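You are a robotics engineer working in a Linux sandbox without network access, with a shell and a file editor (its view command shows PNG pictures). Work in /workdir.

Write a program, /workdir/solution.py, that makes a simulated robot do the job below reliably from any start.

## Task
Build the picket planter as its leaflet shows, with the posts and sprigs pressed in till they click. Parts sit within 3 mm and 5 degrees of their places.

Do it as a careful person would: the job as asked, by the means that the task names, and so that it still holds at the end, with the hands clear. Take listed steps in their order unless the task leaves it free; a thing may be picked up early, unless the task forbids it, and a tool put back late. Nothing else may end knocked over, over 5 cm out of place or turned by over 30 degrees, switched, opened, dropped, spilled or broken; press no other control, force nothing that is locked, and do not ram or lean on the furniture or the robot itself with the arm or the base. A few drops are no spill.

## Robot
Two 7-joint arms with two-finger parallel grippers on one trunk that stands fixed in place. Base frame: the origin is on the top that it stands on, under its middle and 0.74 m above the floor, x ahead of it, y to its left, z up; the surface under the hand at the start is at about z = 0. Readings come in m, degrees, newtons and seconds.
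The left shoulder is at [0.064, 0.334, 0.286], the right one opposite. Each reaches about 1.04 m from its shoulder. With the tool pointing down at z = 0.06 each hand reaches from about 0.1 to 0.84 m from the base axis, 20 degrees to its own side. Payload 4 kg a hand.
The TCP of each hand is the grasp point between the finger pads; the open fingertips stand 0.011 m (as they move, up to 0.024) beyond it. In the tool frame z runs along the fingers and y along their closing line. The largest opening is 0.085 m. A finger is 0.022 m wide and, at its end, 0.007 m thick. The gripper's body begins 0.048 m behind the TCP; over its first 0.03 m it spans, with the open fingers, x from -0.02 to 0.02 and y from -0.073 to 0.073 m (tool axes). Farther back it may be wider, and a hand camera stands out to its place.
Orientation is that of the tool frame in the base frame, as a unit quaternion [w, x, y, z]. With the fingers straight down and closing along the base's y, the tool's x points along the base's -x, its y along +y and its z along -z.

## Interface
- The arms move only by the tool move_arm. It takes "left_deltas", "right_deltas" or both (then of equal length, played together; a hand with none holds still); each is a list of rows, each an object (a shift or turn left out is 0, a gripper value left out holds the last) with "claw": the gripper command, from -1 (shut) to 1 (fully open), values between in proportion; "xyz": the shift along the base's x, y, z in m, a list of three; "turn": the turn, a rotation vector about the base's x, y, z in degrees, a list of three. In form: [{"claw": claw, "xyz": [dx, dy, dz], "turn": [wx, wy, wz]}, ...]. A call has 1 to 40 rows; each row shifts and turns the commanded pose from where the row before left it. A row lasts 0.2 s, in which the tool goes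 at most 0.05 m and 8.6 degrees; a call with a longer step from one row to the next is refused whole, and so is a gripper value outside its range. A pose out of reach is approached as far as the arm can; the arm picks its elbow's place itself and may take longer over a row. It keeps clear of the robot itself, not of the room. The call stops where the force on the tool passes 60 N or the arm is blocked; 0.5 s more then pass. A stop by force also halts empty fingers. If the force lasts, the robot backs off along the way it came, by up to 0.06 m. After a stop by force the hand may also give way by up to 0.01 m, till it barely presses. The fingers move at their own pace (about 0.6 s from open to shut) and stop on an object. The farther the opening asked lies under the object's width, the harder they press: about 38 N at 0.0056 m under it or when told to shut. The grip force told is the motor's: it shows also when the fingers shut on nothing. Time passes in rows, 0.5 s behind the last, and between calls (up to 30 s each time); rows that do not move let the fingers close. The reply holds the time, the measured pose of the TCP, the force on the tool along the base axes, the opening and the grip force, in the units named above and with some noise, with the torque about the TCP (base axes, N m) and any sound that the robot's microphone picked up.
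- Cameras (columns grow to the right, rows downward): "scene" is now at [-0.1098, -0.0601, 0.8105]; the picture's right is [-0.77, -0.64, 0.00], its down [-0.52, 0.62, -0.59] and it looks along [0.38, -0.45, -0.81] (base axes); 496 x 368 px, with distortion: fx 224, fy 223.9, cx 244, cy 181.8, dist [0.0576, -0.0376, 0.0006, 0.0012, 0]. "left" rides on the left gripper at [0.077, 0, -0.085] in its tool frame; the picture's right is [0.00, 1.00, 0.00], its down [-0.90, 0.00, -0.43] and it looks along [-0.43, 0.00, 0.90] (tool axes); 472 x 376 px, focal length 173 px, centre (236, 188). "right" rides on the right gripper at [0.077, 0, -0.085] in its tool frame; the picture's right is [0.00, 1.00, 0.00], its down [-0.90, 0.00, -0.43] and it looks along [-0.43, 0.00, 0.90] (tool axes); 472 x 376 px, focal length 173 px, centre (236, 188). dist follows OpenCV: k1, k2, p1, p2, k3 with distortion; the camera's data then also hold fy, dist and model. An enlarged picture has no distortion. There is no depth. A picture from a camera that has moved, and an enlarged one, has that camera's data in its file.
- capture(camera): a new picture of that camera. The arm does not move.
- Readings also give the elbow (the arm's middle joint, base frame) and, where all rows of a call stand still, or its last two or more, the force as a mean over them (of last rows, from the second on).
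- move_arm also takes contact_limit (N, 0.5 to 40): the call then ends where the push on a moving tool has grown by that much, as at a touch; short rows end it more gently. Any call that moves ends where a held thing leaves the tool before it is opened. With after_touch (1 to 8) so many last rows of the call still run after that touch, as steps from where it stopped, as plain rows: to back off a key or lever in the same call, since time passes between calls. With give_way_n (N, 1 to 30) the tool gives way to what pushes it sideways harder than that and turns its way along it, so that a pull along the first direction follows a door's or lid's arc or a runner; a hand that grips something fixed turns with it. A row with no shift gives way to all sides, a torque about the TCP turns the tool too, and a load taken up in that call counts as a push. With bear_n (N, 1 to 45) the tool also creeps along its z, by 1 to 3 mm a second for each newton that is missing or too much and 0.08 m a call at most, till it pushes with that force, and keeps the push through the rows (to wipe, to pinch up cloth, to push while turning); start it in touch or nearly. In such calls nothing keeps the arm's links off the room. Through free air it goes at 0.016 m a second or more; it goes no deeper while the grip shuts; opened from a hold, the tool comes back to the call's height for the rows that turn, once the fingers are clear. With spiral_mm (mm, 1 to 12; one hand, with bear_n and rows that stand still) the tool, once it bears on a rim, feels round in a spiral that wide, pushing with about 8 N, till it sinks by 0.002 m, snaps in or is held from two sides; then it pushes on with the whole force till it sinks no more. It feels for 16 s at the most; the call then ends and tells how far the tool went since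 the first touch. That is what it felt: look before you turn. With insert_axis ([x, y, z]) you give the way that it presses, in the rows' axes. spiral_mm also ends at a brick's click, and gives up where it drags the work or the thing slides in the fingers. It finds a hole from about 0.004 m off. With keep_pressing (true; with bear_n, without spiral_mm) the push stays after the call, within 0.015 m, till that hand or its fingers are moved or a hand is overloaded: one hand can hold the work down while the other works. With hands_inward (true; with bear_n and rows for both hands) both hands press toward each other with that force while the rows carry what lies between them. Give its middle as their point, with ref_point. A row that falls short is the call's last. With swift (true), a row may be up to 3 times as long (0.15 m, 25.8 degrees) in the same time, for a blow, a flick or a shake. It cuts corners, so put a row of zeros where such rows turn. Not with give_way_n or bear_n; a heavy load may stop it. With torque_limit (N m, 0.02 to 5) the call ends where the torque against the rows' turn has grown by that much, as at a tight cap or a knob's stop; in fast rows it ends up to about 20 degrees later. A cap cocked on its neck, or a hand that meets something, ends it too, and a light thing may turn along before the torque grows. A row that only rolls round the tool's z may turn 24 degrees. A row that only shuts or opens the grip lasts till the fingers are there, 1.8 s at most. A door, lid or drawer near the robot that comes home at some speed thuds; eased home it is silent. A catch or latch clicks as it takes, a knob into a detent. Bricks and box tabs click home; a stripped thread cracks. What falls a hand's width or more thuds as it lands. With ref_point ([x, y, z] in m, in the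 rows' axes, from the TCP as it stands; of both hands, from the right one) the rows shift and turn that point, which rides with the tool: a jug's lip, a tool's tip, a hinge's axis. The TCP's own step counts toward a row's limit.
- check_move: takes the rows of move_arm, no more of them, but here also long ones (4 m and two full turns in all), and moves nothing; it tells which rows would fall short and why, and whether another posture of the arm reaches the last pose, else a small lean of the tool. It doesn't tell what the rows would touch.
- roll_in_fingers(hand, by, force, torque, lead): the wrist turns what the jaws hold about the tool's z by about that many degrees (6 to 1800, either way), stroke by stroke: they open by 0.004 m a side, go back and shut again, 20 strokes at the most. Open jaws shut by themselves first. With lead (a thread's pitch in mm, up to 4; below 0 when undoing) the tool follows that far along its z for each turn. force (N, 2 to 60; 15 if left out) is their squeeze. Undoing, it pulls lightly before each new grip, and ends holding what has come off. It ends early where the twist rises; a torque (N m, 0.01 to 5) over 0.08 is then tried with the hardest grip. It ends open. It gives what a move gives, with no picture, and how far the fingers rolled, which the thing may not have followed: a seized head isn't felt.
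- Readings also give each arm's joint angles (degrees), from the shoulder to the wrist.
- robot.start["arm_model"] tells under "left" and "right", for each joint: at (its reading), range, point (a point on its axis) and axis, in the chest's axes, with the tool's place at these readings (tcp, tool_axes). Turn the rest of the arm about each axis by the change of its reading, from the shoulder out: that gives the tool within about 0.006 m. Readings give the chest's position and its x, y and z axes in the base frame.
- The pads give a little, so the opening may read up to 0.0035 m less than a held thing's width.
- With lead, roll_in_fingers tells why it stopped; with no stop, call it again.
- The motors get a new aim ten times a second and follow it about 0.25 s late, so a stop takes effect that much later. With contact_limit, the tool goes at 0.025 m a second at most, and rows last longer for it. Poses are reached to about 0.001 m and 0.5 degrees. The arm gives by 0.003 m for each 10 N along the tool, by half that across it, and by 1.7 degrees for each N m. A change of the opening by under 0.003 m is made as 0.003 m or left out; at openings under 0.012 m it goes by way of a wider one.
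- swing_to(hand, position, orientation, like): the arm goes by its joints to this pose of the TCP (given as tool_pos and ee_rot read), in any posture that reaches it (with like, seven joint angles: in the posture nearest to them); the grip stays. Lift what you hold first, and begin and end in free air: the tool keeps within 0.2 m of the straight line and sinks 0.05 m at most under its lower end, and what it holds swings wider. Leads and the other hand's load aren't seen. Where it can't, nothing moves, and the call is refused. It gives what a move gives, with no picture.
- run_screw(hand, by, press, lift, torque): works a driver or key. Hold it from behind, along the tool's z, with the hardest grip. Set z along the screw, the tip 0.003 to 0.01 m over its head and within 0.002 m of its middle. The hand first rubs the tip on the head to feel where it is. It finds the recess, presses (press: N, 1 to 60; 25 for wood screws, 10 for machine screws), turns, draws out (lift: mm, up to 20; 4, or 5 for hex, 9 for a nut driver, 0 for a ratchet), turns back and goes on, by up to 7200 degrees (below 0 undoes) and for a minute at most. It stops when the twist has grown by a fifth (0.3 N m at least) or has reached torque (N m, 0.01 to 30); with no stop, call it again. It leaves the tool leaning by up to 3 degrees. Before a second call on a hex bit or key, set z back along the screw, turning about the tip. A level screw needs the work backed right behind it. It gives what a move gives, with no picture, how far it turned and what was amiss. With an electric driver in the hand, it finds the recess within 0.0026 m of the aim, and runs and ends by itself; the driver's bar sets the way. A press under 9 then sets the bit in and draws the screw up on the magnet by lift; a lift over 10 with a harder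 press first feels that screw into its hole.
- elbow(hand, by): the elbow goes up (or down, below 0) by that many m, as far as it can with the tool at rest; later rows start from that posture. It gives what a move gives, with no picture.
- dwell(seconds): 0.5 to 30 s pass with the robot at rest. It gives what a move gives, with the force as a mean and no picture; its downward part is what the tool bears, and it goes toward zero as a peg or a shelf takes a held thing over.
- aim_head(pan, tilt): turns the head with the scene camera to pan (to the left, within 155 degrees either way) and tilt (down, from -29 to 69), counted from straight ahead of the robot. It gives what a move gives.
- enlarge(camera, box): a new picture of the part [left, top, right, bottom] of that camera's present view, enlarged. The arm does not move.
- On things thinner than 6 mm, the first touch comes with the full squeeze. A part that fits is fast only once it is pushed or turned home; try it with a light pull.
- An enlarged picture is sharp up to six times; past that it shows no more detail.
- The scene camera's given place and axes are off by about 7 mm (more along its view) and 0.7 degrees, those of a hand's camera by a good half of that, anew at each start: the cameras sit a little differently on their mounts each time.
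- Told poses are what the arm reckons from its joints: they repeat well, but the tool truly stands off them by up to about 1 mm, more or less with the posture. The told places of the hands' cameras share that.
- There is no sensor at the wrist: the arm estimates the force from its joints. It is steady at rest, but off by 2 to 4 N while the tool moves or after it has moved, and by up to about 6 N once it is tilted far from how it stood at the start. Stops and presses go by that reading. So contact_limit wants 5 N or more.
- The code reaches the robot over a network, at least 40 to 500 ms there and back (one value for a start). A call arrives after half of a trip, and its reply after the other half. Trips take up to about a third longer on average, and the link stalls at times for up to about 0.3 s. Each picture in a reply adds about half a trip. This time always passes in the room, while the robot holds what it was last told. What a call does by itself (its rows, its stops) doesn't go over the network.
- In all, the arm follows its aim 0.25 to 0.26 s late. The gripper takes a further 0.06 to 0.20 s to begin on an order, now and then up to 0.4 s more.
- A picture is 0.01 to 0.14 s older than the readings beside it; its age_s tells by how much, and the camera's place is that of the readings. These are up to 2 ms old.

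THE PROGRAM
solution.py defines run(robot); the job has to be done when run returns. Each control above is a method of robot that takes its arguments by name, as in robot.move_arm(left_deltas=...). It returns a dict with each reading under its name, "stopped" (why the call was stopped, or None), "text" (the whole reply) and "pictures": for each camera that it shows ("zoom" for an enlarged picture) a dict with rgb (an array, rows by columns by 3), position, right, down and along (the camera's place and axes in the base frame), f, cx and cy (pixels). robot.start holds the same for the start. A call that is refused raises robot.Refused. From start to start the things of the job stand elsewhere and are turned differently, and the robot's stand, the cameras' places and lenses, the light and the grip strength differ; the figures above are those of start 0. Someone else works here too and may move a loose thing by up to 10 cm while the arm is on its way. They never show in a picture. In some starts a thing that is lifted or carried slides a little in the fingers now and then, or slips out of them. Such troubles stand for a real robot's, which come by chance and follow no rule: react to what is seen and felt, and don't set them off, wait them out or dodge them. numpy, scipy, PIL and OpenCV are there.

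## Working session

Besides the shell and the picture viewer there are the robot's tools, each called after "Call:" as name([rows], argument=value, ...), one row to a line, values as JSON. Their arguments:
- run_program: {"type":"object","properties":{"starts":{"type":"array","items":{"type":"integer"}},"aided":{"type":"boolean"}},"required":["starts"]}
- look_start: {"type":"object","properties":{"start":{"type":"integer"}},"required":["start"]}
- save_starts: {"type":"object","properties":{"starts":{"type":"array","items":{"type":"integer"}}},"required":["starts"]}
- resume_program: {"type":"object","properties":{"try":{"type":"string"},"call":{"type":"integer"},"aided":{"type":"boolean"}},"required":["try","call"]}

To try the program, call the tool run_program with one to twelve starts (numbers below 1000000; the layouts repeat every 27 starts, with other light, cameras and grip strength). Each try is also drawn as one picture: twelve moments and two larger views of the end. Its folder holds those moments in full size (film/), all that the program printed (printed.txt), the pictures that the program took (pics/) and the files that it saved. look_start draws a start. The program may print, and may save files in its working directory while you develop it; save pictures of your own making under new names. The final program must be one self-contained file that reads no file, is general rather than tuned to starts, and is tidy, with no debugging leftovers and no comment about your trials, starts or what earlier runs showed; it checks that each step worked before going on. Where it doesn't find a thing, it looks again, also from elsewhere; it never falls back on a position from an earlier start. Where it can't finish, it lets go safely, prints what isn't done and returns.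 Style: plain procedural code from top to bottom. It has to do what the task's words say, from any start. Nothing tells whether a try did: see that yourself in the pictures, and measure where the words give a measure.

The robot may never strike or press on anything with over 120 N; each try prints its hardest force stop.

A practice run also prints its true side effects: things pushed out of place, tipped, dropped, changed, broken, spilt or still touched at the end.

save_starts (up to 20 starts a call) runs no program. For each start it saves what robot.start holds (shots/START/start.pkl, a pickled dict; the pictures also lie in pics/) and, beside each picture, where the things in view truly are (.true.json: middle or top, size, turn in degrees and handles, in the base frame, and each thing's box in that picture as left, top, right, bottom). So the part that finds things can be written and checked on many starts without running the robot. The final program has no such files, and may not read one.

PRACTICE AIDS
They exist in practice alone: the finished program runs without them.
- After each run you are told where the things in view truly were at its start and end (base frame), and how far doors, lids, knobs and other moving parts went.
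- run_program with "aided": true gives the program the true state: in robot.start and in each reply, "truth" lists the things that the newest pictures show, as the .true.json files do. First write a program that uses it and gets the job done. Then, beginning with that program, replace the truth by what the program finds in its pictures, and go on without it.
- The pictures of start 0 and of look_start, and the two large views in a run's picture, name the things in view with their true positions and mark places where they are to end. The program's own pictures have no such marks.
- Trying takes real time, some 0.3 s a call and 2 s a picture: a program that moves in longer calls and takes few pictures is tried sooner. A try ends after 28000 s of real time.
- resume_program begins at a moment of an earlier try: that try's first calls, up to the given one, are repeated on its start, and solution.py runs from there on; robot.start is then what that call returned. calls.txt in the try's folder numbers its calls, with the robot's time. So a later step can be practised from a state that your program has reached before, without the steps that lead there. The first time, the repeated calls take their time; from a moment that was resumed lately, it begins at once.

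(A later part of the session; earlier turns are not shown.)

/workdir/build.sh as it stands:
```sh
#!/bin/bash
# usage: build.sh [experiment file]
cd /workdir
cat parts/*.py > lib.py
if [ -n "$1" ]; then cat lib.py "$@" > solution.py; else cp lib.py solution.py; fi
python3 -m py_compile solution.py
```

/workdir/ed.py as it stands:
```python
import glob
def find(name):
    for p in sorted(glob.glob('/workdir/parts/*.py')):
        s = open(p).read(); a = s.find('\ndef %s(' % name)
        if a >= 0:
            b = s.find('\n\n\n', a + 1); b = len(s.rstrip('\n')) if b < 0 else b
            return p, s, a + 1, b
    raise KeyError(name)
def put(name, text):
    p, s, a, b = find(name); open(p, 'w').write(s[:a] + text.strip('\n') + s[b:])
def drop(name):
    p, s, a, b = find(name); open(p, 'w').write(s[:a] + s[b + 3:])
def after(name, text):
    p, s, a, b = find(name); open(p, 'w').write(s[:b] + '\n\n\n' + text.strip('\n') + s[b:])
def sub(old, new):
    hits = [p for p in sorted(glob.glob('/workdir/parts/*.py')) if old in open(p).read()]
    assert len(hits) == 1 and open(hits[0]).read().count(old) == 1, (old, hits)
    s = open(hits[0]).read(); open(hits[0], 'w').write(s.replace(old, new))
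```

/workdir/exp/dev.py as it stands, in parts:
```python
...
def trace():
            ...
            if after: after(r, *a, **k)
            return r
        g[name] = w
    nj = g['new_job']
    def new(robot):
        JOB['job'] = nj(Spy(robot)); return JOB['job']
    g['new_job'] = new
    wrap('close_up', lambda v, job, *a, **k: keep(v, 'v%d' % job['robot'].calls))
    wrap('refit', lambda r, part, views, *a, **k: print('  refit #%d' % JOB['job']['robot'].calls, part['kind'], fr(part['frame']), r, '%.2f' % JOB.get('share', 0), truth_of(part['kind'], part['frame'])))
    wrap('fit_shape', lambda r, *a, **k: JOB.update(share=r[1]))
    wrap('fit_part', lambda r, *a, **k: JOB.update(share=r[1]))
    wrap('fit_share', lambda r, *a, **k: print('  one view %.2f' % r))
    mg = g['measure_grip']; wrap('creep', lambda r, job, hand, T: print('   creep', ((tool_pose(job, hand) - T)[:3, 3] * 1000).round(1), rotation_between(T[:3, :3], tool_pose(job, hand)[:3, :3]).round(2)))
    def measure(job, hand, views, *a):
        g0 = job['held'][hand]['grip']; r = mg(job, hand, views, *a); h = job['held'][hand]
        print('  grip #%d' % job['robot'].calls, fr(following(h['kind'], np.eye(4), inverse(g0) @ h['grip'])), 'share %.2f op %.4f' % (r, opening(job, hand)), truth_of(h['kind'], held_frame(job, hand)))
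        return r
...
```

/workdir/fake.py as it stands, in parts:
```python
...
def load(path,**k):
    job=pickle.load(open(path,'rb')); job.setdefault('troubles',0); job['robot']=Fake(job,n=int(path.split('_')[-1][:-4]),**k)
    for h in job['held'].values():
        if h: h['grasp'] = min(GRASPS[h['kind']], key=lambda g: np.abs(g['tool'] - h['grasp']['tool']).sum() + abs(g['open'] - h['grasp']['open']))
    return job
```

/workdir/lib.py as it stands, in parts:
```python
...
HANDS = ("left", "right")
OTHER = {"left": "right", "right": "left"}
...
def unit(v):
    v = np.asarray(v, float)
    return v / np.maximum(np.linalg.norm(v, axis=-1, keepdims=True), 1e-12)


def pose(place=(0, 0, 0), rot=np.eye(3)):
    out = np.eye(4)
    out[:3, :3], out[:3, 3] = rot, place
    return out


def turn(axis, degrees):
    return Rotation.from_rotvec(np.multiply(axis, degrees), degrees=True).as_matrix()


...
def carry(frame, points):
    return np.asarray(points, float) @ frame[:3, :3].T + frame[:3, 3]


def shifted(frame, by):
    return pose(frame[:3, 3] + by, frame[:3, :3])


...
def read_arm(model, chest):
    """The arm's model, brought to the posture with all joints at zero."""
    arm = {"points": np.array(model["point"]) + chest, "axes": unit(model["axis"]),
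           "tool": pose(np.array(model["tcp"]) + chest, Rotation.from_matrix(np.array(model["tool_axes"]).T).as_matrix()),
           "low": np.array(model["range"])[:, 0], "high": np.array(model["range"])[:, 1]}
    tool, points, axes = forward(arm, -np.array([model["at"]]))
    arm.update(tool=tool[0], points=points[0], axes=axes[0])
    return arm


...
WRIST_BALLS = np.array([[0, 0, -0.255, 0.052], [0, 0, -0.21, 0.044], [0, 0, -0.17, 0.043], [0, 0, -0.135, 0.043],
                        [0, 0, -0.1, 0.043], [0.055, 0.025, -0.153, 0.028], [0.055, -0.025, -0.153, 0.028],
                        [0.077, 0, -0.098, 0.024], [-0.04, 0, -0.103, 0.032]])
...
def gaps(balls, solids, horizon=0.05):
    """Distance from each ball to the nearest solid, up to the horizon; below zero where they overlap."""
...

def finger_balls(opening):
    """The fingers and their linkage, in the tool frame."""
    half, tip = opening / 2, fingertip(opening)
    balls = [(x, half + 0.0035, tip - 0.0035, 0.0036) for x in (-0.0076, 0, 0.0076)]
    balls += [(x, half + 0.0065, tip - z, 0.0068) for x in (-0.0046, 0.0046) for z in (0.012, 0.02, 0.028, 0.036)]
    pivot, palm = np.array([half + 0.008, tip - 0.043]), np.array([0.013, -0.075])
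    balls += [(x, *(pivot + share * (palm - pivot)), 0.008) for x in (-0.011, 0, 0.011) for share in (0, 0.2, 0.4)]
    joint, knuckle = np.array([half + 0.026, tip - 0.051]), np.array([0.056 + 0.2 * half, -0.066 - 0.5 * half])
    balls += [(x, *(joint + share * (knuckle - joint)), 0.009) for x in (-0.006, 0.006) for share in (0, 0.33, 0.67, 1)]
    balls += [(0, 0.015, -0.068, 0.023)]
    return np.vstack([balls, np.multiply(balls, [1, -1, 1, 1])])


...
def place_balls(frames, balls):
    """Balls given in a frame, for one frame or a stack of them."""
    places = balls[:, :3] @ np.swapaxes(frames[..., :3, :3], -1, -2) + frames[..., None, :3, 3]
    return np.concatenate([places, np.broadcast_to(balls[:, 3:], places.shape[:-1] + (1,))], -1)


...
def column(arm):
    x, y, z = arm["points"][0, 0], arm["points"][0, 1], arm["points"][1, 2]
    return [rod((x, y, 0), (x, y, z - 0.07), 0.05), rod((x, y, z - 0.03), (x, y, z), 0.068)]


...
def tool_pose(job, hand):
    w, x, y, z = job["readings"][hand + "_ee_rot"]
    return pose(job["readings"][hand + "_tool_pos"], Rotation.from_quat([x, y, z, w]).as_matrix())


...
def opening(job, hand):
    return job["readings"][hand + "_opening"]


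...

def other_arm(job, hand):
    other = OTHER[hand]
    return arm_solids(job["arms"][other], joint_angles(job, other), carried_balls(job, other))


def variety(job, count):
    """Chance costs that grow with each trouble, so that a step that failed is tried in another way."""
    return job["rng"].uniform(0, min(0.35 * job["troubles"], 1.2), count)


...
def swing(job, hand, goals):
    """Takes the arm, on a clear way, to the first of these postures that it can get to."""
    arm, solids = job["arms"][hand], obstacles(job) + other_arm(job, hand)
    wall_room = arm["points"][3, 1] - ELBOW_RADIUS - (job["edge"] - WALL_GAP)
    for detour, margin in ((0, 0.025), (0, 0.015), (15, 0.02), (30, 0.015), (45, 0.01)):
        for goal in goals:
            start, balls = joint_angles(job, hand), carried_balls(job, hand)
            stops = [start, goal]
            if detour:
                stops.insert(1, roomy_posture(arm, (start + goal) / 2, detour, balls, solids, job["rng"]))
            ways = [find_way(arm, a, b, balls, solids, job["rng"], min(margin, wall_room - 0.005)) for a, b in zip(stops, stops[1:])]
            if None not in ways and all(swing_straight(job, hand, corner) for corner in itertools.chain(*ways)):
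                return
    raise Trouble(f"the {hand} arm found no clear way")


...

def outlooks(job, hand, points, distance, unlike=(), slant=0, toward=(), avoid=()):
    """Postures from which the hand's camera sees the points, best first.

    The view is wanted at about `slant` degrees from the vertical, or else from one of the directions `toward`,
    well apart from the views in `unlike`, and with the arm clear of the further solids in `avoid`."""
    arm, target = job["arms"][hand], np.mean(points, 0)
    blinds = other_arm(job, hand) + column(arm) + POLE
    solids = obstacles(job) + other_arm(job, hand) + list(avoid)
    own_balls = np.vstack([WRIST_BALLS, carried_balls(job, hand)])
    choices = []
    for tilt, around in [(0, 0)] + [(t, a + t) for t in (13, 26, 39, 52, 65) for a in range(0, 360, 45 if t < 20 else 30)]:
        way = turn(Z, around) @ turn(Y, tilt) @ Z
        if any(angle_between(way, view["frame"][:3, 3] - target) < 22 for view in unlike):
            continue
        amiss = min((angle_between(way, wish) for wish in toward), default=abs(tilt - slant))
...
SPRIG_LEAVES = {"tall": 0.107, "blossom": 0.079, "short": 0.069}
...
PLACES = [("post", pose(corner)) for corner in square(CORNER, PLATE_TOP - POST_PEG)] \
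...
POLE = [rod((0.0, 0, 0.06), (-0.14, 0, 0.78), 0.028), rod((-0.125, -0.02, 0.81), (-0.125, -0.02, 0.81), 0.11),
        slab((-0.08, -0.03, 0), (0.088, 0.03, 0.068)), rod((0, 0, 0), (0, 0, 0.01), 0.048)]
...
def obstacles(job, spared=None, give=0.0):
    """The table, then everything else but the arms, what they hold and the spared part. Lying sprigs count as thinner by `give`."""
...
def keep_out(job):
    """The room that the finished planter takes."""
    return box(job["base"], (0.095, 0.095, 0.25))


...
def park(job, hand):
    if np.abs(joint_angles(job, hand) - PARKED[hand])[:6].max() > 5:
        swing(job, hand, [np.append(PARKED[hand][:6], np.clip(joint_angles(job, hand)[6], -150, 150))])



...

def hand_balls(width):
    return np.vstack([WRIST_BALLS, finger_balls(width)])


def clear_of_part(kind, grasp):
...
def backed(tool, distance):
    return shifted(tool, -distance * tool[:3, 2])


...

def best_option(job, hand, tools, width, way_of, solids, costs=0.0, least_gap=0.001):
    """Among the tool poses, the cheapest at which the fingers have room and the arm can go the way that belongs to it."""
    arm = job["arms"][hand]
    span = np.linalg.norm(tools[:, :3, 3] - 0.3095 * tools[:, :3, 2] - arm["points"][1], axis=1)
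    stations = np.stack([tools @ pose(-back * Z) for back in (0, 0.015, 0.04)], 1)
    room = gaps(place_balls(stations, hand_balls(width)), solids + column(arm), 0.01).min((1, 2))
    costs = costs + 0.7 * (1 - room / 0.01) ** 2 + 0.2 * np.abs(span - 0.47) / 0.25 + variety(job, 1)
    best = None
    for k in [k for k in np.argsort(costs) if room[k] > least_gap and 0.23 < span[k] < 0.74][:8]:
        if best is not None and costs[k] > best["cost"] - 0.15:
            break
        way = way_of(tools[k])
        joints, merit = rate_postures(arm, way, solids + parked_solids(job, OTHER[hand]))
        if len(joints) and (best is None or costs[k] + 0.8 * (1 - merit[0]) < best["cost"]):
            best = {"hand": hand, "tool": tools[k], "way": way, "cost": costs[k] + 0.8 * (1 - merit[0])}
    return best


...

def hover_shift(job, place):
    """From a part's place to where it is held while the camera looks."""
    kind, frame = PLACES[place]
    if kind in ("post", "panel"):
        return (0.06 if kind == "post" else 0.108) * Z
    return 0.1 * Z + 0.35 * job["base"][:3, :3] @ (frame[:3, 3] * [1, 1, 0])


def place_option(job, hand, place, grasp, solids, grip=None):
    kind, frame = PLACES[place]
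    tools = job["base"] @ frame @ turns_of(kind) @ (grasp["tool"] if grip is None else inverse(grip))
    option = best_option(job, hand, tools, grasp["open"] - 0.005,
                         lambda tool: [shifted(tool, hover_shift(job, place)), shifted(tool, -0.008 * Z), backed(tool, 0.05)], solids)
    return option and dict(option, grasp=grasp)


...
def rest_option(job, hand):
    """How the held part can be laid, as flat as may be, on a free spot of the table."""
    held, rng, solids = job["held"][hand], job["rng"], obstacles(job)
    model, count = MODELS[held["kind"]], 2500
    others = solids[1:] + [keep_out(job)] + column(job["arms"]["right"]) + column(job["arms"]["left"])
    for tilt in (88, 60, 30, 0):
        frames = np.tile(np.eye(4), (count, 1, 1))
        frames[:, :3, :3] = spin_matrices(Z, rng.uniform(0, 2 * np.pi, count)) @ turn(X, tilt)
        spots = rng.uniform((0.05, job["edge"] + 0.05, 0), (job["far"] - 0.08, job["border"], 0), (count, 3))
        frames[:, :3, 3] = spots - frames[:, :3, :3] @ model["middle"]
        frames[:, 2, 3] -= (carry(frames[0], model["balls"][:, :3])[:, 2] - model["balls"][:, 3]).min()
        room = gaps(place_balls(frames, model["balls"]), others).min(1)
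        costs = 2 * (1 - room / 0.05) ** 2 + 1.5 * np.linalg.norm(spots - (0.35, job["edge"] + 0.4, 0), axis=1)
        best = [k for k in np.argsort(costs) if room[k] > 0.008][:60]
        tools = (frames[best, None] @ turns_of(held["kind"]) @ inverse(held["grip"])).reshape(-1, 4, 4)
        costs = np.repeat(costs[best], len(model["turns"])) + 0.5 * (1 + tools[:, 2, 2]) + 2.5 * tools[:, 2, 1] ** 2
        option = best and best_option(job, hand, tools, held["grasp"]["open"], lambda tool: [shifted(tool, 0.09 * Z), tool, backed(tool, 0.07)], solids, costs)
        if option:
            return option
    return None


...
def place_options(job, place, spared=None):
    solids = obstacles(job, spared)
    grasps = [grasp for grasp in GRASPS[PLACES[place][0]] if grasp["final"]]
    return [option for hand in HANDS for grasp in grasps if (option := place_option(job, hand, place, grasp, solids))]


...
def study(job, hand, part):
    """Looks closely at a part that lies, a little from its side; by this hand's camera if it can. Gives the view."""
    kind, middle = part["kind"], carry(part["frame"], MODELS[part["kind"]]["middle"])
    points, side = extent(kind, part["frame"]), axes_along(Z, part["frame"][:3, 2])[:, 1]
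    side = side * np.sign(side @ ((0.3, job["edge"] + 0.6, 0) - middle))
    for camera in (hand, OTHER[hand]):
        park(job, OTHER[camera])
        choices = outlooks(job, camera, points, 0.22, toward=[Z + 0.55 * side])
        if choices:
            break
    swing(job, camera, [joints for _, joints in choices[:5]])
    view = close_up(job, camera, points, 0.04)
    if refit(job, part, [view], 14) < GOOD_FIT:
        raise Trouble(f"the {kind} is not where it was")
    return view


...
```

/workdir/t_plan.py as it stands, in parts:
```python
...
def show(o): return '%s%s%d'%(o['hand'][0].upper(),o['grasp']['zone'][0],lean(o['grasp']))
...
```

```bash
cd /workdir && cat > t_col2.py <<'E'
from fake import *
import glob,json
job=load('runs/026_start3/job_202.pkl')
T=tool_pose(job,'left')
print('gap at failure', gaps(place_balls(T,hand_balls(0.008)),column(job['arms']['right'])).min())
for s in range(27):
    fs=glob.glob(f'shots/{s}/pics/*scene*.true.json')
    if not fs: print(s,'none'); continue
    d=json.load(open(fs[0]))
    L=d if isinstance(d,list) else d.get('things',d)
    for t in L:
        if 'base' in t['name']:
            c=np.array(t.get('centre',t.get('middle'))); print(s,c.round(3),t.get('turn',t.get('yaw')),'dist %.3f'%np.linalg.norm(c[:2]-(0.064,-0.334)))
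E
python3 t_col2.py; for s in 0 7 13; do grep -E "^(SET|PASS|PICK|LAY|PRESS|Trouble|TIMES|END)" runs/026_start$s/printed.txt | cut -c1-90 | awk '{printf "%s | ", $1" "$2" "$5" "$6}' ; echo; grep TIMES runs/026_start$s/printed.txt; done
```

```text
gap at failure -0.017698669578367347
0 [ 0.22  -0.368  0.026] -88.0 dist 0.160
1 [ 0.23  -0.48   0.026] -90.0 dist 0.221
2 [ 0.228 -0.511  0.026] -87.0 dist 0.241
3 [ 0.248 -0.341  0.026] -90.0 dist 0.184
4 [ 0.218 -0.36   0.026] -92.0 dist 0.156
5 [ 0.23  -0.48   0.026] -90.0 dist 0.221
6 [ 0.279 -0.121  0.026] -175.0 dist 0.303
7 [ 0.271 -0.115  0.026] -85.0 dist 0.301
8 [ 0.305 -0.442  0.026] -95.0 dist 0.264
9 [ 0.241 -0.115  0.026] -92.0 dist 0.282
10 [ 0.265 -0.425  0.026] -87.0 dist 0.221
11 [ 0.308 -0.419  0.026] 3.0 dist 0.258
12 [ 0.28  -0.53   0.026] -90.0 dist 0.292
13 [ 0.172 -0.068  0.026] -89.0 dist 0.287
14 [ 0.299 -0.118  0.026] -5.0 dist 0.319
15 [ 0.298 -0.515  0.026] -87.0 dist 0.296
16 [ 0.273 -0.151  0.026] -90.0 dist 0.278
17 [ 0.23  -0.38   0.026] -90.0 dist 0.172
18 [ 0.245 -0.365  0.026] -90.0 dist 0.184
19 [ 0.217 -0.367  0.026] -90.0 dist 0.157
20 [ 0.318 -0.104  0.026] 0.0 dist 0.343
21 [ 0.238 -0.316  0.026] -96.0 dist 0.175
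22 [ 0.28  -0.53   0.026] -90.0 dist 0.292
23 [ 0.249 -0.323  0.026] -168.0 dist 0.185
24 [ 0.24  -0.529  0.026] -90.0 dist 0.263
25 [ 0.28  -0.13   0.026] -90.0 dist 0.297
26 [ 0.275 -0.319  0.026] -84.0 dist 0.212
PICK #30 post Rt-10/27 | SET #41 0 Rt-10/27 | PICK #63 post Lt-10/27 | SET #73 1 Lt-10/27 | PICK #103 post Lt-30/27 | SET #115 2 Lt-30/27 | PICK #163 post Rt-30/27 | SET #178 3 Rt-30/27 | PICK #213 panel Rt-30/20 | SET #225 4 Rt-30/20 | PICK #244 panel Rt-10/20 | SET #256 5 Rt-10/20 | PICK #274 panel Lt-10/20 | SET #285 6 Lt-10/20 | PICK #310 panel Lt-10/20 | SET #321 7 Lt-10/20 | Trouble: the left the | PICK #338 panel Lf-180/32 | PASS #351 Rt-20/20  | SET #361 7 Rt-20/20 | PICK #381 tall Ll-75/26 | Trouble: the not where | PICK #401 tall Ll75/26 | PASS #417 Lt-24/45  | SET #427 8 Lt-24/45 | PICK #453 blossom Lt-24/43 | SET #480 9 Lt-24/43 | PICK #523 short Rl90/26 | LAY #542 right  | PICK #547 blossom Rt-48/43 | SET #560 10 Rt-48/43 | PICK #592 short Ll105/26 | PASS #604 Rt-12/45  | SET #614 11 Rt-12/45 | PICK #630 short Rt-36/45 | SET #644 12 Rt-48/45 | PICK #664 short Ll-75/26 | PASS #677 Rt-12/45  | SET #690 13 Rt-12/45 | PICK #717 short Rl-90/26 | PASS #728 Lt-24/45  | SET #741 14 Lt-24/45 | TIMES robot 'enlarge': 78, | END built 781 t | 
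TIMES robot {'swing_to': 1176, 'enlarge': 78, 'move_arm': 1029, 'dwell': 2} own {'make_view': 6, 'find_way': 9, 'rate_postures': 83, 'outlooks': 9, 'close_up': 84, 'climb': 7, 'find_edges': 4, 'fit_shape': 236, 'fit_part': 35, 'first_survey': 97, 'place_options': 24, 'choose_pick': 78, 'refit': 6, 'fit_share': 1, 'pick_up': 625, 'next_step': 2420, 'aim_part': 218, 'creep': 167, 'set_in': 1502, 'is_seated': 6, 'take_stock': 32, 'recover': 125, 'plan_pass': 1, 'pass_over': 185, 'lay_down': 20}
PICK #31 post Rt0/27 | SET #42 0 Rt0/27 | Trouble: the not go | SET #111 0 Rt0/27 | PICK #143 post Rt0/27 | SET #156 1 Rt0/27 | PICK #203 post Lt-10/27 | SET #221 2 Lt-10/27 | PICK #240 post Lt-10/27 | SET #249 3 Lt-10/27 | PICK #278 panel Lt0/20 | SET #288 4 Lt0/20 | PICK #305 panel Rt0/20 | SET #316 5 Rt0/20 | PICK #333 panel Rt0/20 | SET #343 6 Rt0/20 | PICK #364 panel Lt0/20 | SET #374 7 Lt0/20 | PICK #397 tall Rl90/26 | PASS #412 Lt-12/45  | SET #424 8 Lt-12/45 | PICK #461 blossom Lt-24/43 | SET #481 9 Lt-36/43 | PICK #500 blossom Rt-48/43 | SET #513 10 Rt-48/43 | PICK #532 short Lt-36/45 | SET #552 11 Lt-36/45 | PICK #576 short Rl-90/26 | PASS #592 Lt0/45  | SET #602 12 Lt0/45 | PICK #623 short Rt-48/45 | Trouble: the something on | PICK #649 short Ll75/26 | PASS #663 Rt-24/45  | SET #674 13 Rt-24/45 | PICK #690 short Ll90/26 | Trouble: the not where | PICK #708 short Ll90/26 | PASS #723 Rt-12/45  | SET #735 14 Rt-12/45 | TIMES robot 'enlarge': 109, | END built 758 t | 
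TIMES robot {'swing_to': 1321, 'enlarge': 109, 'move_arm': 1034} own {'make_view': 4, 'find_way': 16, 'rate_postures': 80, 'outlooks': 10, 'close_up': 113, 'climb': 6, 'find_edges': 5, 'fit_shape': 307, 'fit_part': 37, 'first_survey': 107, 'place_options': 26, 'choose_pick': 70, 'refit': 5, 'fit_share': 1, 'pick_up': 638, 'next_step': 2432, 'aim_part': 258, 'creep': 192, 'take_stock': 77, 'recover': 211, 'set_in': 1550, 'is_seated': 7, 'plan_pass': 1, 'pass_over': 169}
PICK #30 tall Ll-90/26 | LAY #40 left  | PICK #46 post Lt-10/27 | SET #54 0 Lt-10/27 | PICK #116 post Rt0/27 | SET #133 1 Rt0/27 | PICK #167 post Rt-10/27 | SET #184 2 Rt-10/27 | PICK #238 post Lt-10/27 | SET #249 3 Lt-10/27 | PICK #273 panel Lt0/20 | SET #285 4 Lt0/20 | PICK #303 panel Lt0/20 | SET #314 5 Lt0/20 | PICK #331 panel Lt0/20 | SET #341 6 Lt0/20 | PICK #358 panel Rt-10/20 | SET #368 7 Rt-10/20 | PICK #385 tall Rl90/26 | PASS #398 Lt0/45  | SET #408 8 Lt0/45 | PICK #427 blossom Ll-105/26 | Trouble: the not where | PICK #447 blossom Ll90/26 | Trouble: the not where | PICK #470 blossom Ll105/26 | PASS #485 Rt0/43  | SET #497 9 Rt0/43 | PICK #518 blossom Ll75/26 | Trouble: the not where | PICK #546 blossom Ll-75/26 | PASS #559 Rt0/43  | SET #584 10 Rt0/43 | PICK #613 short Rl90/26 | PASS #644 Lt0/45  | SET #654 11 Lt0/45 | PICK #679 short Rl75/26 | PASS #693 Lt0/45  | SET #703 12 Lt0/45 | PICK #723 short Rl90/26 | PASS #735 Lt0/45  | SET #745 13 Lt0/45 | PICK #768 short Rt96/45 | PASS #781 Ll-90/26  | PASS #792 Rt0/45  | SET #805 14 Rt0/45 | TIMES robot 'enlarge': 104, | END built 837 t | 
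TIMES robot {'swing_to': 1346, 'enlarge': 104, 'move_arm': 1060} own {'make_view': 4, 'find_way': 21, 'rate_postures': 84, 'outlooks': 10, 'close_up': 108, 'climb': 5, 'find_edges': 5, 'fit_shape': 254, 'fit_part': 35, 'first_survey': 115, 'place_options': 31, 'choose_pick': 71, 'refit': 7, 'fit_share': 1, 'pick_up': 614, 'next_step': 2551, 'lay_down': 25, 'aim_part': 224, 'creep': 171, 'set_in': 1459, 'is_seated': 6, 'plan_pass': 2, 'pass_over': 376, 'take_stock': 47, 'recover': 150}
```

```bash
cd /workdir && cp -r parts parts_026 && cat > /tmp/e1.py <<'E'
import sys; sys.path.insert(0,'/workdir')
from ed import *
sub('''    arm.update(tool=tool[0], points=points[0], axes=axes[0])
''','''    arm.update(tool=tool[0], points=points[0], axes=axes[0])
    arm["low"][1] = -55
''')
sub('''"""The arm's model, brought to the posture with all joints at zero."""''','''"""The arm's model, brought to the posture with all joints at zero. The upper arm is not to lean far back."""''')
after('other_arm','''
def columns(job):
    return [solid for arm in job["arms"].values() for solid in column(arm)]


def crowds_other_arm(job, hand):
    """Whether this hand is so near the other arm's shoulder that the robot won't swing that arm."""
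    fingers = place_balls(tool_pose(job, hand), hand_balls(opening(job, hand)))
    return gaps(fingers, column(job["arms"][OTHER[hand]])).min() < 0.015
''')
drop('hand_balls')
after('finger_balls','''
def hand_balls(width):
    return np.vstack([WRIST_BALLS, finger_balls(width)])
''')
sub('''    """Takes the arm, on a clear way, to the first of these postures that it can get to."""
''','''    """Takes the arm, on a clear way, to the first of these postures that it can get to."""
    if crowds_other_arm(job, OTHER[hand]) and not crowds_other_arm(job, hand):
        park(job, OTHER[hand])
''')
sub('''    room = gaps(place_balls(stations, hand_balls(width)), solids + column(arm), 0.01).min((1, 2))
    costs = costs + 0.7 * (1 - room / 0.01) ** 2 + 0.2 * np.abs(span - 0.47) / 0.25 + variety(job, 1)
    best = None
    for k in [k for k in np.argsort(costs) if room[k] > least_gap and 0.23 < span[k] < 0.74][:8]:
''','''    raised = np.stack([pose(up * Z) @ tools for up in (0, 0.055, 0.11)], 1)
    room = gaps(place_balls(stations, hand_balls(width)), solids + columns(job), 0.01).min((1, 2))
    berth = gaps(place_balls(raised, hand_balls(width)), columns(job), 0.03).min((1, 2))
    costs = costs + 0.7 * (1 - room / 0.01) ** 2 + (1 - berth / 0.03) ** 2 + 0.2 * np.abs(span - 0.47) / 0.25 + variety(job, 1)
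    best = None
    for k in [k for k in np.argsort(costs) if room[k] > 0.001 and berth[k] > -0.008 and 0.23 < span[k] < 0.74][:8]:
''')
sub('solids, costs=0.0, least_gap=0.001):','solids, costs=0.0):')
put('hover_shift','''
def hover_shift(job, place):
    """From a part's place to where it is held while the camera looks: up, and away from the other sprigs or from a near shoulder."""
    kind, frame = PLACES[place]
    if kind in SPRIG_LEAVES:
        return 0.1 * Z + 0.35 * job["base"][:3, :3] @ (frame[:3, 3] * [1, 1, 0])
    away = min(((carry(job["base"], frame[:3, 3]) - arm["points"][0]) * [1, 1, 0] for arm in job["arms"].values()), key=np.linalg.norm)
    return (0.06 if kind == "post" else 0.108) * Z + np.clip(0.15 - np.linalg.norm(away), 0, 0.04) * unit(away)
''')
sub('''    option = best_option(job, hand, tools, grasp["open"] - 0.005,
                         lambda tool: [shifted(tool, hover_shift(job, place)), shifted(tool, -0.008 * Z), backed(tool, 0.05)], solids)
''','''    shifts = (hover_shift(job, place), hover_shift(job, place) * Z, -0.008 * Z)
    option = best_option(job, hand, tools, grasp["open"] - 0.005, lambda tool: [*(shifted(tool, by) for by in shifts), backed(tool, 0.05)], solids)
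''')
sub('''others = solids[1:] + [keep_out(job)] + column(job["arms"]["right"]) + column(job["arms"]["left"])''','''others = solids[1:] + [keep_out(job)] + columns(job)''')
E
python3 /tmp/e1.py && sed -i "s/wrap('refit', lambda r, part, views, \*a, \*\*k: print('  refit #%d' % JOB\['job'\]\['robot'\].calls, part\['kind'\], fr(part\['frame'\]), r, '%.2f' % JOB.get('share', 0),/wrap('refit', lambda r, job, part, views, *a, **k: print('  refit #%d' % JOB['job']['robot'].calls, part['kind'], fr(part['frame']), '%.2f' % r,/" exp/dev.py && grep -n "wrap('refit'" exp/dev.py && ./build.sh && cat > t_tight.py <<'E'
from t_plan import *
import json,glob
for s,(x,y,a) in {0:(.220,-.368,-88),3:(.248,-.341,-90),4:(.218,-.36,-92),17:(.23,-.38,-90),19:(.217,-.367,-90),21:(.238,-.316,-96),23:(.249,-.323,-168),13:(.172,-.068,-89)}.items():
    job=load(s if s in (0,3,19,21,23,13) else 0); job.update(troubles=0,failed=[]); job['base']=pose((x,y,0),turn(Z,a)); job['loose']=[]; out=[]
    for place,(kind,F) in enumerate(PLACES):
        ends=place_options(job,place); txt=kind[:2]
        for h in HANDS:
            e=min([e for e in ends if e['hand']==h],key=lambda e:e['cost']+e['grasp']['cost'],default=None)
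            if e is None: txt+=' --'; continue
            B=hand_balls(e['grasp']['open']-0.005)
            berth=min(gaps(place_balls(shifted(e['tool'],u*Z),B),columns(job)).min() for u in (0,.055,.11)); hov=gaps(place_balls(e['way'][0],B),columns(job)).min()
            txt+=' %s %.1f'%(show(e),e['cost']+e['grasp']['cost'])+(' b%.0f/%.0f'%(1000*berth,1000*hov) if berth<0.03 else '')
        out.append(txt); job['built'].append(place)
    print(s,' | '.join(out),flush=True)
E
python3 t_tight.py
```

```text
69:    wrap('refit', lambda r, job, part, views, *a, **k: print('  refit #%d' % JOB['job']['robot'].calls, part['kind'], fr(part['frame']), '%.2f' % r, truth_of(part['kind'], part['frame'])))
{'post': 28, 'panel': 41, 'tall': 95, 'blossom': 95, 'short': 83}
0 po Lt-40 1.2 b21/50 Rt-40 1.0 b21/50 | po -- Rt-30 0.6 | po Lt-20 0.5 Rt0 0.2 | po Lt-10 0.2 Rt-10 0.2 | pa Lt-10 0.3 Rt-10 0.3 | pa Lt-10 0.3 Rt-20 0.3 | pa -- Rt-30 1.6 b21/50 | pa -- Rt-20 0.3 | ta Lt-36 0.6 Rt0 0.1 | bl Lt-24 1.3 b26/50 Rt0 0.1 | bl Lt-24 0.3 b29/50 Rt-12 0.2 | sh Lt-24 2.1 b15/50 Rt-12 0.1 | sh Lt-24 0.6 Rt0 0.2 | sh -- Rt-24 1.5 b23/7 | sh Lt-12 2.5 b4/3 Rt0 0.6 b25/26
3 po Lt-20 0.3 b24/45 Rt-30 0.6 | po Lt10 1.7 b9/20 Rt-30 0.6 | po Lt-20 0.5 Rt0 0.1 | po Lt-10 0.2 Rt0 0.1 | pa Lt-10 0.3 Rt0 0.1 | pa Lt0 0.2 Rt-10 0.3 | pa Lt-30 2.3 b-3/24 Rt-40 2.2 b7/34 | pa -- Rt-10 0.2 | ta Lt-24 0.4 Rt0 0.1 | bl Lt-24 1.2 Rt0 0.1 | bl Lt-24 0.3 Rt0 0.1 | sh Lt-24 1.6 b27/50 Rt-12 0.1 | sh Lt-24 0.6 Rt0 0.2 | sh Lt-12 1.2 b18/21 Rt-12 0.6 b29/39 | sh Lt-12 1.6 b18/14 Rt0 0.6
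4 po Lt-40 1.1 b27/50 Rt-40 1.0 b27/50 | po -- Rt-30 0.6 | po Lt-20 0.5 Rt0 0.2 | po Lt-10 0.2 Rt-10 0.2 | pa Lt-10 0.3 Rt-20 0.4 | pa Lt0 0.3 b28/29 Rt-20 0.3 | pa -- Rt-40 2.8 b-3/30 | pa -- Rt-20 0.3 | ta Lt-36 0.6 Rt0 0.2 | bl Lt-24 1.3 b18/50 Rt0 0.2 | bl Lt-24 0.3 Rt-12 0.2 | sh Lt-24 2.1 b17/50 Rt-12 0.2 | sh Lt-24 0.6 Rt0 0.2 | sh -- Rt-24 1.5 b21/4 | sh Lt-24 2.3 b11/2 Rt-12 1.0 b15/8
17 po Lt-30 1.1 b21/50 Rt-40 0.9 | po -- Rt-20 0.5 | po Lt-30 0.7 Rt0 0.1 | po Lt-10 0.3 Rt-10 0.2 | pa Lt-20 0.4 Rt-10 0.2 | pa Lt0 0.3 Rt-20 0.3 | pa -- Rt-30 1.2 | pa -- Rt-10 0.2 | ta Lt-36 0.6 Rt0 0.1 | bl Lt-24 1.4 b19/50 Rt0 0.1 | bl Lt-24 0.3 b28/50 Rt0 0.2 | sh Lt-24 2.0 b27/50 Rt-12 0.1 | sh Lt-24 0.7 Rt-12 0.2 | sh -- Rt-12 1.1 b17/9 | sh -- Rt0 0.6
19 po Lt-40 1.2 b20/50 Rt-40 1.1 b20/50 | po -- Rt-30 0.6 | po Lt-20 0.5 Rt0 0.2 | po Lt-10 0.2 Rt-10 0.2 | pa Lt-10 0.3 Rt-20 0.3 | pa Lt-10 0.3 Rt-20 0.3 | pa -- Rt-30 1.9 b15/48 | pa -- Rt-20 0.3 | ta Lt-36 0.6 Rt0 0.2 | bl Lt-24 1.4 b22/50 Rt0 0.2 | bl Lt-24 0.3 Rt-12 0.2 | sh Lt-24 2.2 b14/50 Rt-12 0.1 | sh Lt-24 0.6 Rt-12 0.2 | sh -- Rt-24 1.6 b21/4 | sh -- Rt0 0.8 b21/22
21 po Lt-10 0.2 Rt-30 0.6 | po -- Rt-30 0.6 | po Lt-20 0.5 Rt0 0.2 | po Lt-10 0.2 Rt0 0.1 | pa Lt-10 0.3 Rt-10 0.2 | pa Lt0 0.2 Rt-10 0.2 | pa Lt-30 1.2 b21/50 Rt-30 1.6 b21/50 | pa -- Rt-20 0.3 | ta Lt-24 0.3 Rt0 0.1 | bl Lt-24 1.1 Rt0 0.2 | bl Lt-12 0.2 Rt0 0.1 | sh Lt-24 1.6 b22/50 Rt-12 0.1 | sh Lt-24 0.6 Rt-12 0.2 | sh Lt0 0.6 Rt0 0.6 | sh Lt-24 1.9 b29/20 Rt-12 0.9 b16/22
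23 po Lt-10 0.2 Rt0 0.1 | po Lt-20 0.7 b21/50 Rt-30 1.1 | po Lt10 1.1 b22/23 Rt-30 0.6 | po Lt-20 0.4 Rt0 0.1 | pa -- Rt-10 0.2 | pa Lt-10 0.3 Rt0 0.1 | pa Lt0 0.2 Rt-20 0.3 | pa -- Rt-30 1.4 b27/50 | ta Lt-24 0.3 Rt0 0.1 | bl Lt-24 1.1 Rt-12 0.4 b26/28 | bl Lt-24 0.6 Rt0 0.1 | sh Lt-12 1.4 b21/40 Rt-12 0.2 | sh Lt-24 1.5 Rt0 0.2 | sh Lt-12 0.2 Rt0 0.1 | sh Lt-12 0.4 b26/38 Rt-24 0.5
13 po Lt-10 0.2 Rt-10 0.2 | po Lt0 0.1 Rt-10 0.3 | po Lt-10 0.1 Rt0 0.1 | po Lt0 0.1 Rt0 0.1 | pa Lt0 0.0 Rt0 0.1 | pa Lt0 0.1 Rt0 0.1 | pa Lt0 0.1 Rt-10 0.2 | pa Lt0 0.1 Rt-10 0.2 | ta Lt0 0.0 Rt0 0.1 | bl Lt0 0.1 Rt0 0.1 | bl Lt0 0.0 Rt0 0.1 | sh Lt0 0.1 Rt0 0.1 | sh Lt0 0.1 Rt0 0.1 | sh Lt0 0.0 Rt0 0.1 | sh Lt-12 0.2 Rt0 0.3
```

```bash
cd /workdir && cat > /tmp/e2.py <<'E'
import sys; sys.path.insert(0,'/workdir')
from ed import *
put('crowds_other_arm','''
def crowds_other_arm(job, hand, tools, width, least=0.015):
    """Whether the hand, at these poses, is so near the other arm's shoulder that the robot won't swing that arm."""
    return gaps(place_balls(tools, hand_balls(width)), column(job["arms"][OTHER[hand]])).min(-1) < least
''')
sub('''    if crowds_other_arm(job, OTHER[hand]) and not crowds_other_arm(job, hand):
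        park(job, OTHER[hand])
''','''    crowding = [side for side in HANDS if crowds_other_arm(job, side, tool_pose(job, side), opening(job, side))]
    if crowding == [OTHER[hand]]:
        park(job, OTHER[hand])
''')
sub('''    option = best_option(job, hand, tools, grasp["open"] - 0.005, lambda tool: [*(shifted''','''    tools = tools[~crowds_other_arm(job, hand, pose(shifts[0]) @ tools, grasp["width"], 0.02)]
    option = best_option(job, hand, tools, grasp["open"] - 0.005, lambda tool: [*(shifted''')
# sight blinds
sub('''def outlooks(job, hand, points, distance, unlike=(), slant=0, toward=(), avoid=()):''','''def outlooks(job, hand, points, distance, unlike=(), slant=0, toward=(), avoid=(), screens=()):''')
sub('''    well apart from the views in `unlike`, and with the arm clear of the further solids in `avoid`."""''','''    well apart from the views in `unlike`, past the solids in `screens`, and with the arm clear of those in `avoid`."""''')
sub('''blinds = other_arm(job, hand) + column(arm) + POLE''','''blinds = other_arm(job, hand) + column(arm) + POLE + list(screens)''')
sub('''choices = outlooks(job, camera, points, 0.22, toward=[Z + 0.55 * side])''','''choices = outlooks(job, camera, points, 0.22, toward=[Z + 0.55 * side], screens=obstacles(job, part)[1:])''')
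E
python3 /tmp/e2.py; grep -n -B3 -A12 "not where" runs/026_start13/printed.txt runs/026_start7/printed.txt runs/026_start0/printed.txt | grep -E "PICK|refit|one view|Trouble" | cut -c1-200; grep -B8 "something on" runs/026_start7/printed.txt | cut -c1-200
```

```text
runs/026_start13/printed.txt-171-PICK #427 t=855 real=1246 blossom Ll-105/26 cost 1.6 give 0.000 [  29.8 -182.5    2.5] [11.3 73.5  7.3]
runs/026_start13/printed.txt-172-  refit #431 blossom [  29.8 -182.5    2.5] [11.3 73.5  7.3] False 0.28 err [1.8 3.6 8.8] tilt 80/74
runs/026_start13/printed.txt:173:Trouble: the blossom is not where it was.
runs/026_start13/printed.txt-182-PICK #447 t=902 real=1308 blossom Ll90/26 cost 2.5 give 0.000 [  73.9 -255.6   28.6] [-38.9  65.3 -85.5]
runs/026_start13/printed.txt-184-  refit #454 blossom [  73.9 -255.6   28.6] [-38.9  65.3 -85.5] False 0.06 err [ 23.2 -14.3  14.3] tilt 80/88
runs/026_start13/printed.txt:185:Trouble: the blossom is not where it was.
runs/026_start13/printed.txt-194-PICK #470 t=972 real=1395 blossom Ll105/26 cost 2.0 give 0.000 [  24.4 -179.7   10. ] [-72.5  68.3 -71.6]
runs/026_start13/printed.txt-195-  refit #475 blossom [  26.5 -178.    10.4] [10.3 83.2 10.5] True 0.44 err [1.5 2.6 3. ] tilt 80/83
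runs/026_start13/printed.txt-196-  refit #480 blossom [  26.9 -180.1    5.5] [-67.   68.7 -66. ] True 0.40 err [1.5 1.5 0.8] tilt 80/81
runs/026_start13/printed.txt-197-  one view 0.37
runs/026_start13/printed.txt-210-  refit #523 blossom [ 310.7 -423.4    0.1] [-123.1   60.9   61.8] True 0.42 err [1.2 0.8 1. ] tilt 82/77
runs/026_start13/printed.txt-211-  refit #527 blossom [ 311.5 -421.4    4.1] [-116.7   60.7   67.4] True 0.36 err [1.  1.2 1.6] tilt 82/79
runs/026_start13/printed.txt-212-  one view 0.28
runs/026_start13/printed.txt:213:Trouble: the blossom is not where it was.
runs/026_start13/printed.txt-221-PICK #546 t=1177 real=1687 blossom Ll-75/26 cost 2.5 give 0.000 [ 310.6 -419.2    7.5] [-115.5   65.5   68.4]
runs/026_start13/printed.txt-222-  refit #551 blossom [ 311.3 -419.7    7.5] [-109.3   61.    74. ] True 0.50 err [-0.1  0.7  0.5] tilt 82/82
runs/026_start13/printed.txt-223-  refit #554 blossom [ 311.7 -419.6    7.7] [-109.5   60.3   73.8] True 0.51 err [0.3 1.  1.1] tilt 82/82
runs/026_start13/printed.txt-224-  one view 0.53
runs/026_start7/printed.txt-263-PICK #690 t=1716 real=2585 short Ll90/26 cost 2.1 give 0.000 [149.5 -43.5  23.3] [ 118.2   89.  -157.6]
runs/026_start7/printed.txt-264-  refit #694 short [149.5 -43.5  23.3] [ 118.2   89.  -157.6] False 0.18 err [ 1.4 -0.6 -3. ] tilt 91/91
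runs/026_start7/printed.txt:265:Trouble: the short is not where it was.
runs/026_start7/printed.txt-269-PICK #708 t=1760 real=2670 short Ll90/26 cost 2.5 give 0.000 [150.5 -43.   23. ] [-51.8  89.7  32.9]
runs/026_start7/printed.txt-270-  refit #714 short [147.3 -43.   24. ] [-48.8  89.7  35.2] True 0.62 err [-0.4 -0.  -0.7] tilt 91/90
runs/026_start7/printed.txt-271-  refit #718 short [148.1 -43.3  26.4] [ 85.6  88.9 170.2] True 0.62 err [-0.4 -0.4 -0.1] tilt 91/91
runs/026_start7/printed.txt-272-  one view 0.69
runs/026_start0/printed.txt-159-PICK #381 t=749 real=1085 tall Ll-75/26 cost 1.9 give 0.000 [ 385.3 -342.6    4.1] [63.3 84.1 -1.8]
runs/026_start0/printed.txt-160-  refit #384 tall [ 385.3 -342.6    4.1] [63.3 84.1 -1.8] False 0.29 err [ 0.5  1.4 -2.7] tilt 82/84
runs/026_start0/printed.txt:161:Trouble: the tall is not where it was.
runs/026_start0/printed.txt-171-PICK #401 t=806 real=1154 tall Ll75/26 cost 1.8 give 0.000 [ 385.2 -342.1    3.2] [61.3 82.3 -3.3]
runs/026_start0/printed.txt-172-  refit #405 tall [ 383.2 -344.7    3.6] [61.7 81.6 -3.4] True 0.52 err [-1.7 -1.4  1. ] tilt 82/82
runs/026_start0/printed.txt-173-  refit #412 tall [ 384.5 -342.5    3.5] [61.5 81.9 -3.3] True 0.44 err [-0.1  0.8  0.3] tilt 82/82
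   creep [0.3 0.4 0.2] [-0.09  0.15 -0.  ]
   #615 move_arm t=1467 stopped=stopped in row 18 (left hand): touch; the commanded pose now lies on the row's line, as far along as the tool got 
   #620 move_arm t=1473 stopped=- snap
PICK #623 t=1476 real=2220 short Rt-48/45 cost 1.6 give 0.000 [ 122.5 -398.9   29.6] [-1.  87.6 14.2]
  refit #629 short [ 121.6 -398.7   30. ] [-1.1 87.6 13.5] True 0.47 err [2.4 3.2 8.2] tilt 91/88
  refit #632 short [ 124.  -399.2   30.2] [20.3 89.  35.9] True 0.35 err [4.6 1.3 6.4] tilt 91/89
  one view 0.57
   #634 move_arm t=1507 stopped=stopped in row 7 (right hand): touch; the commanded pose now lies on the row's line, as far along as the tool got 
Trouble: the fingers met something on their way to the part.
```

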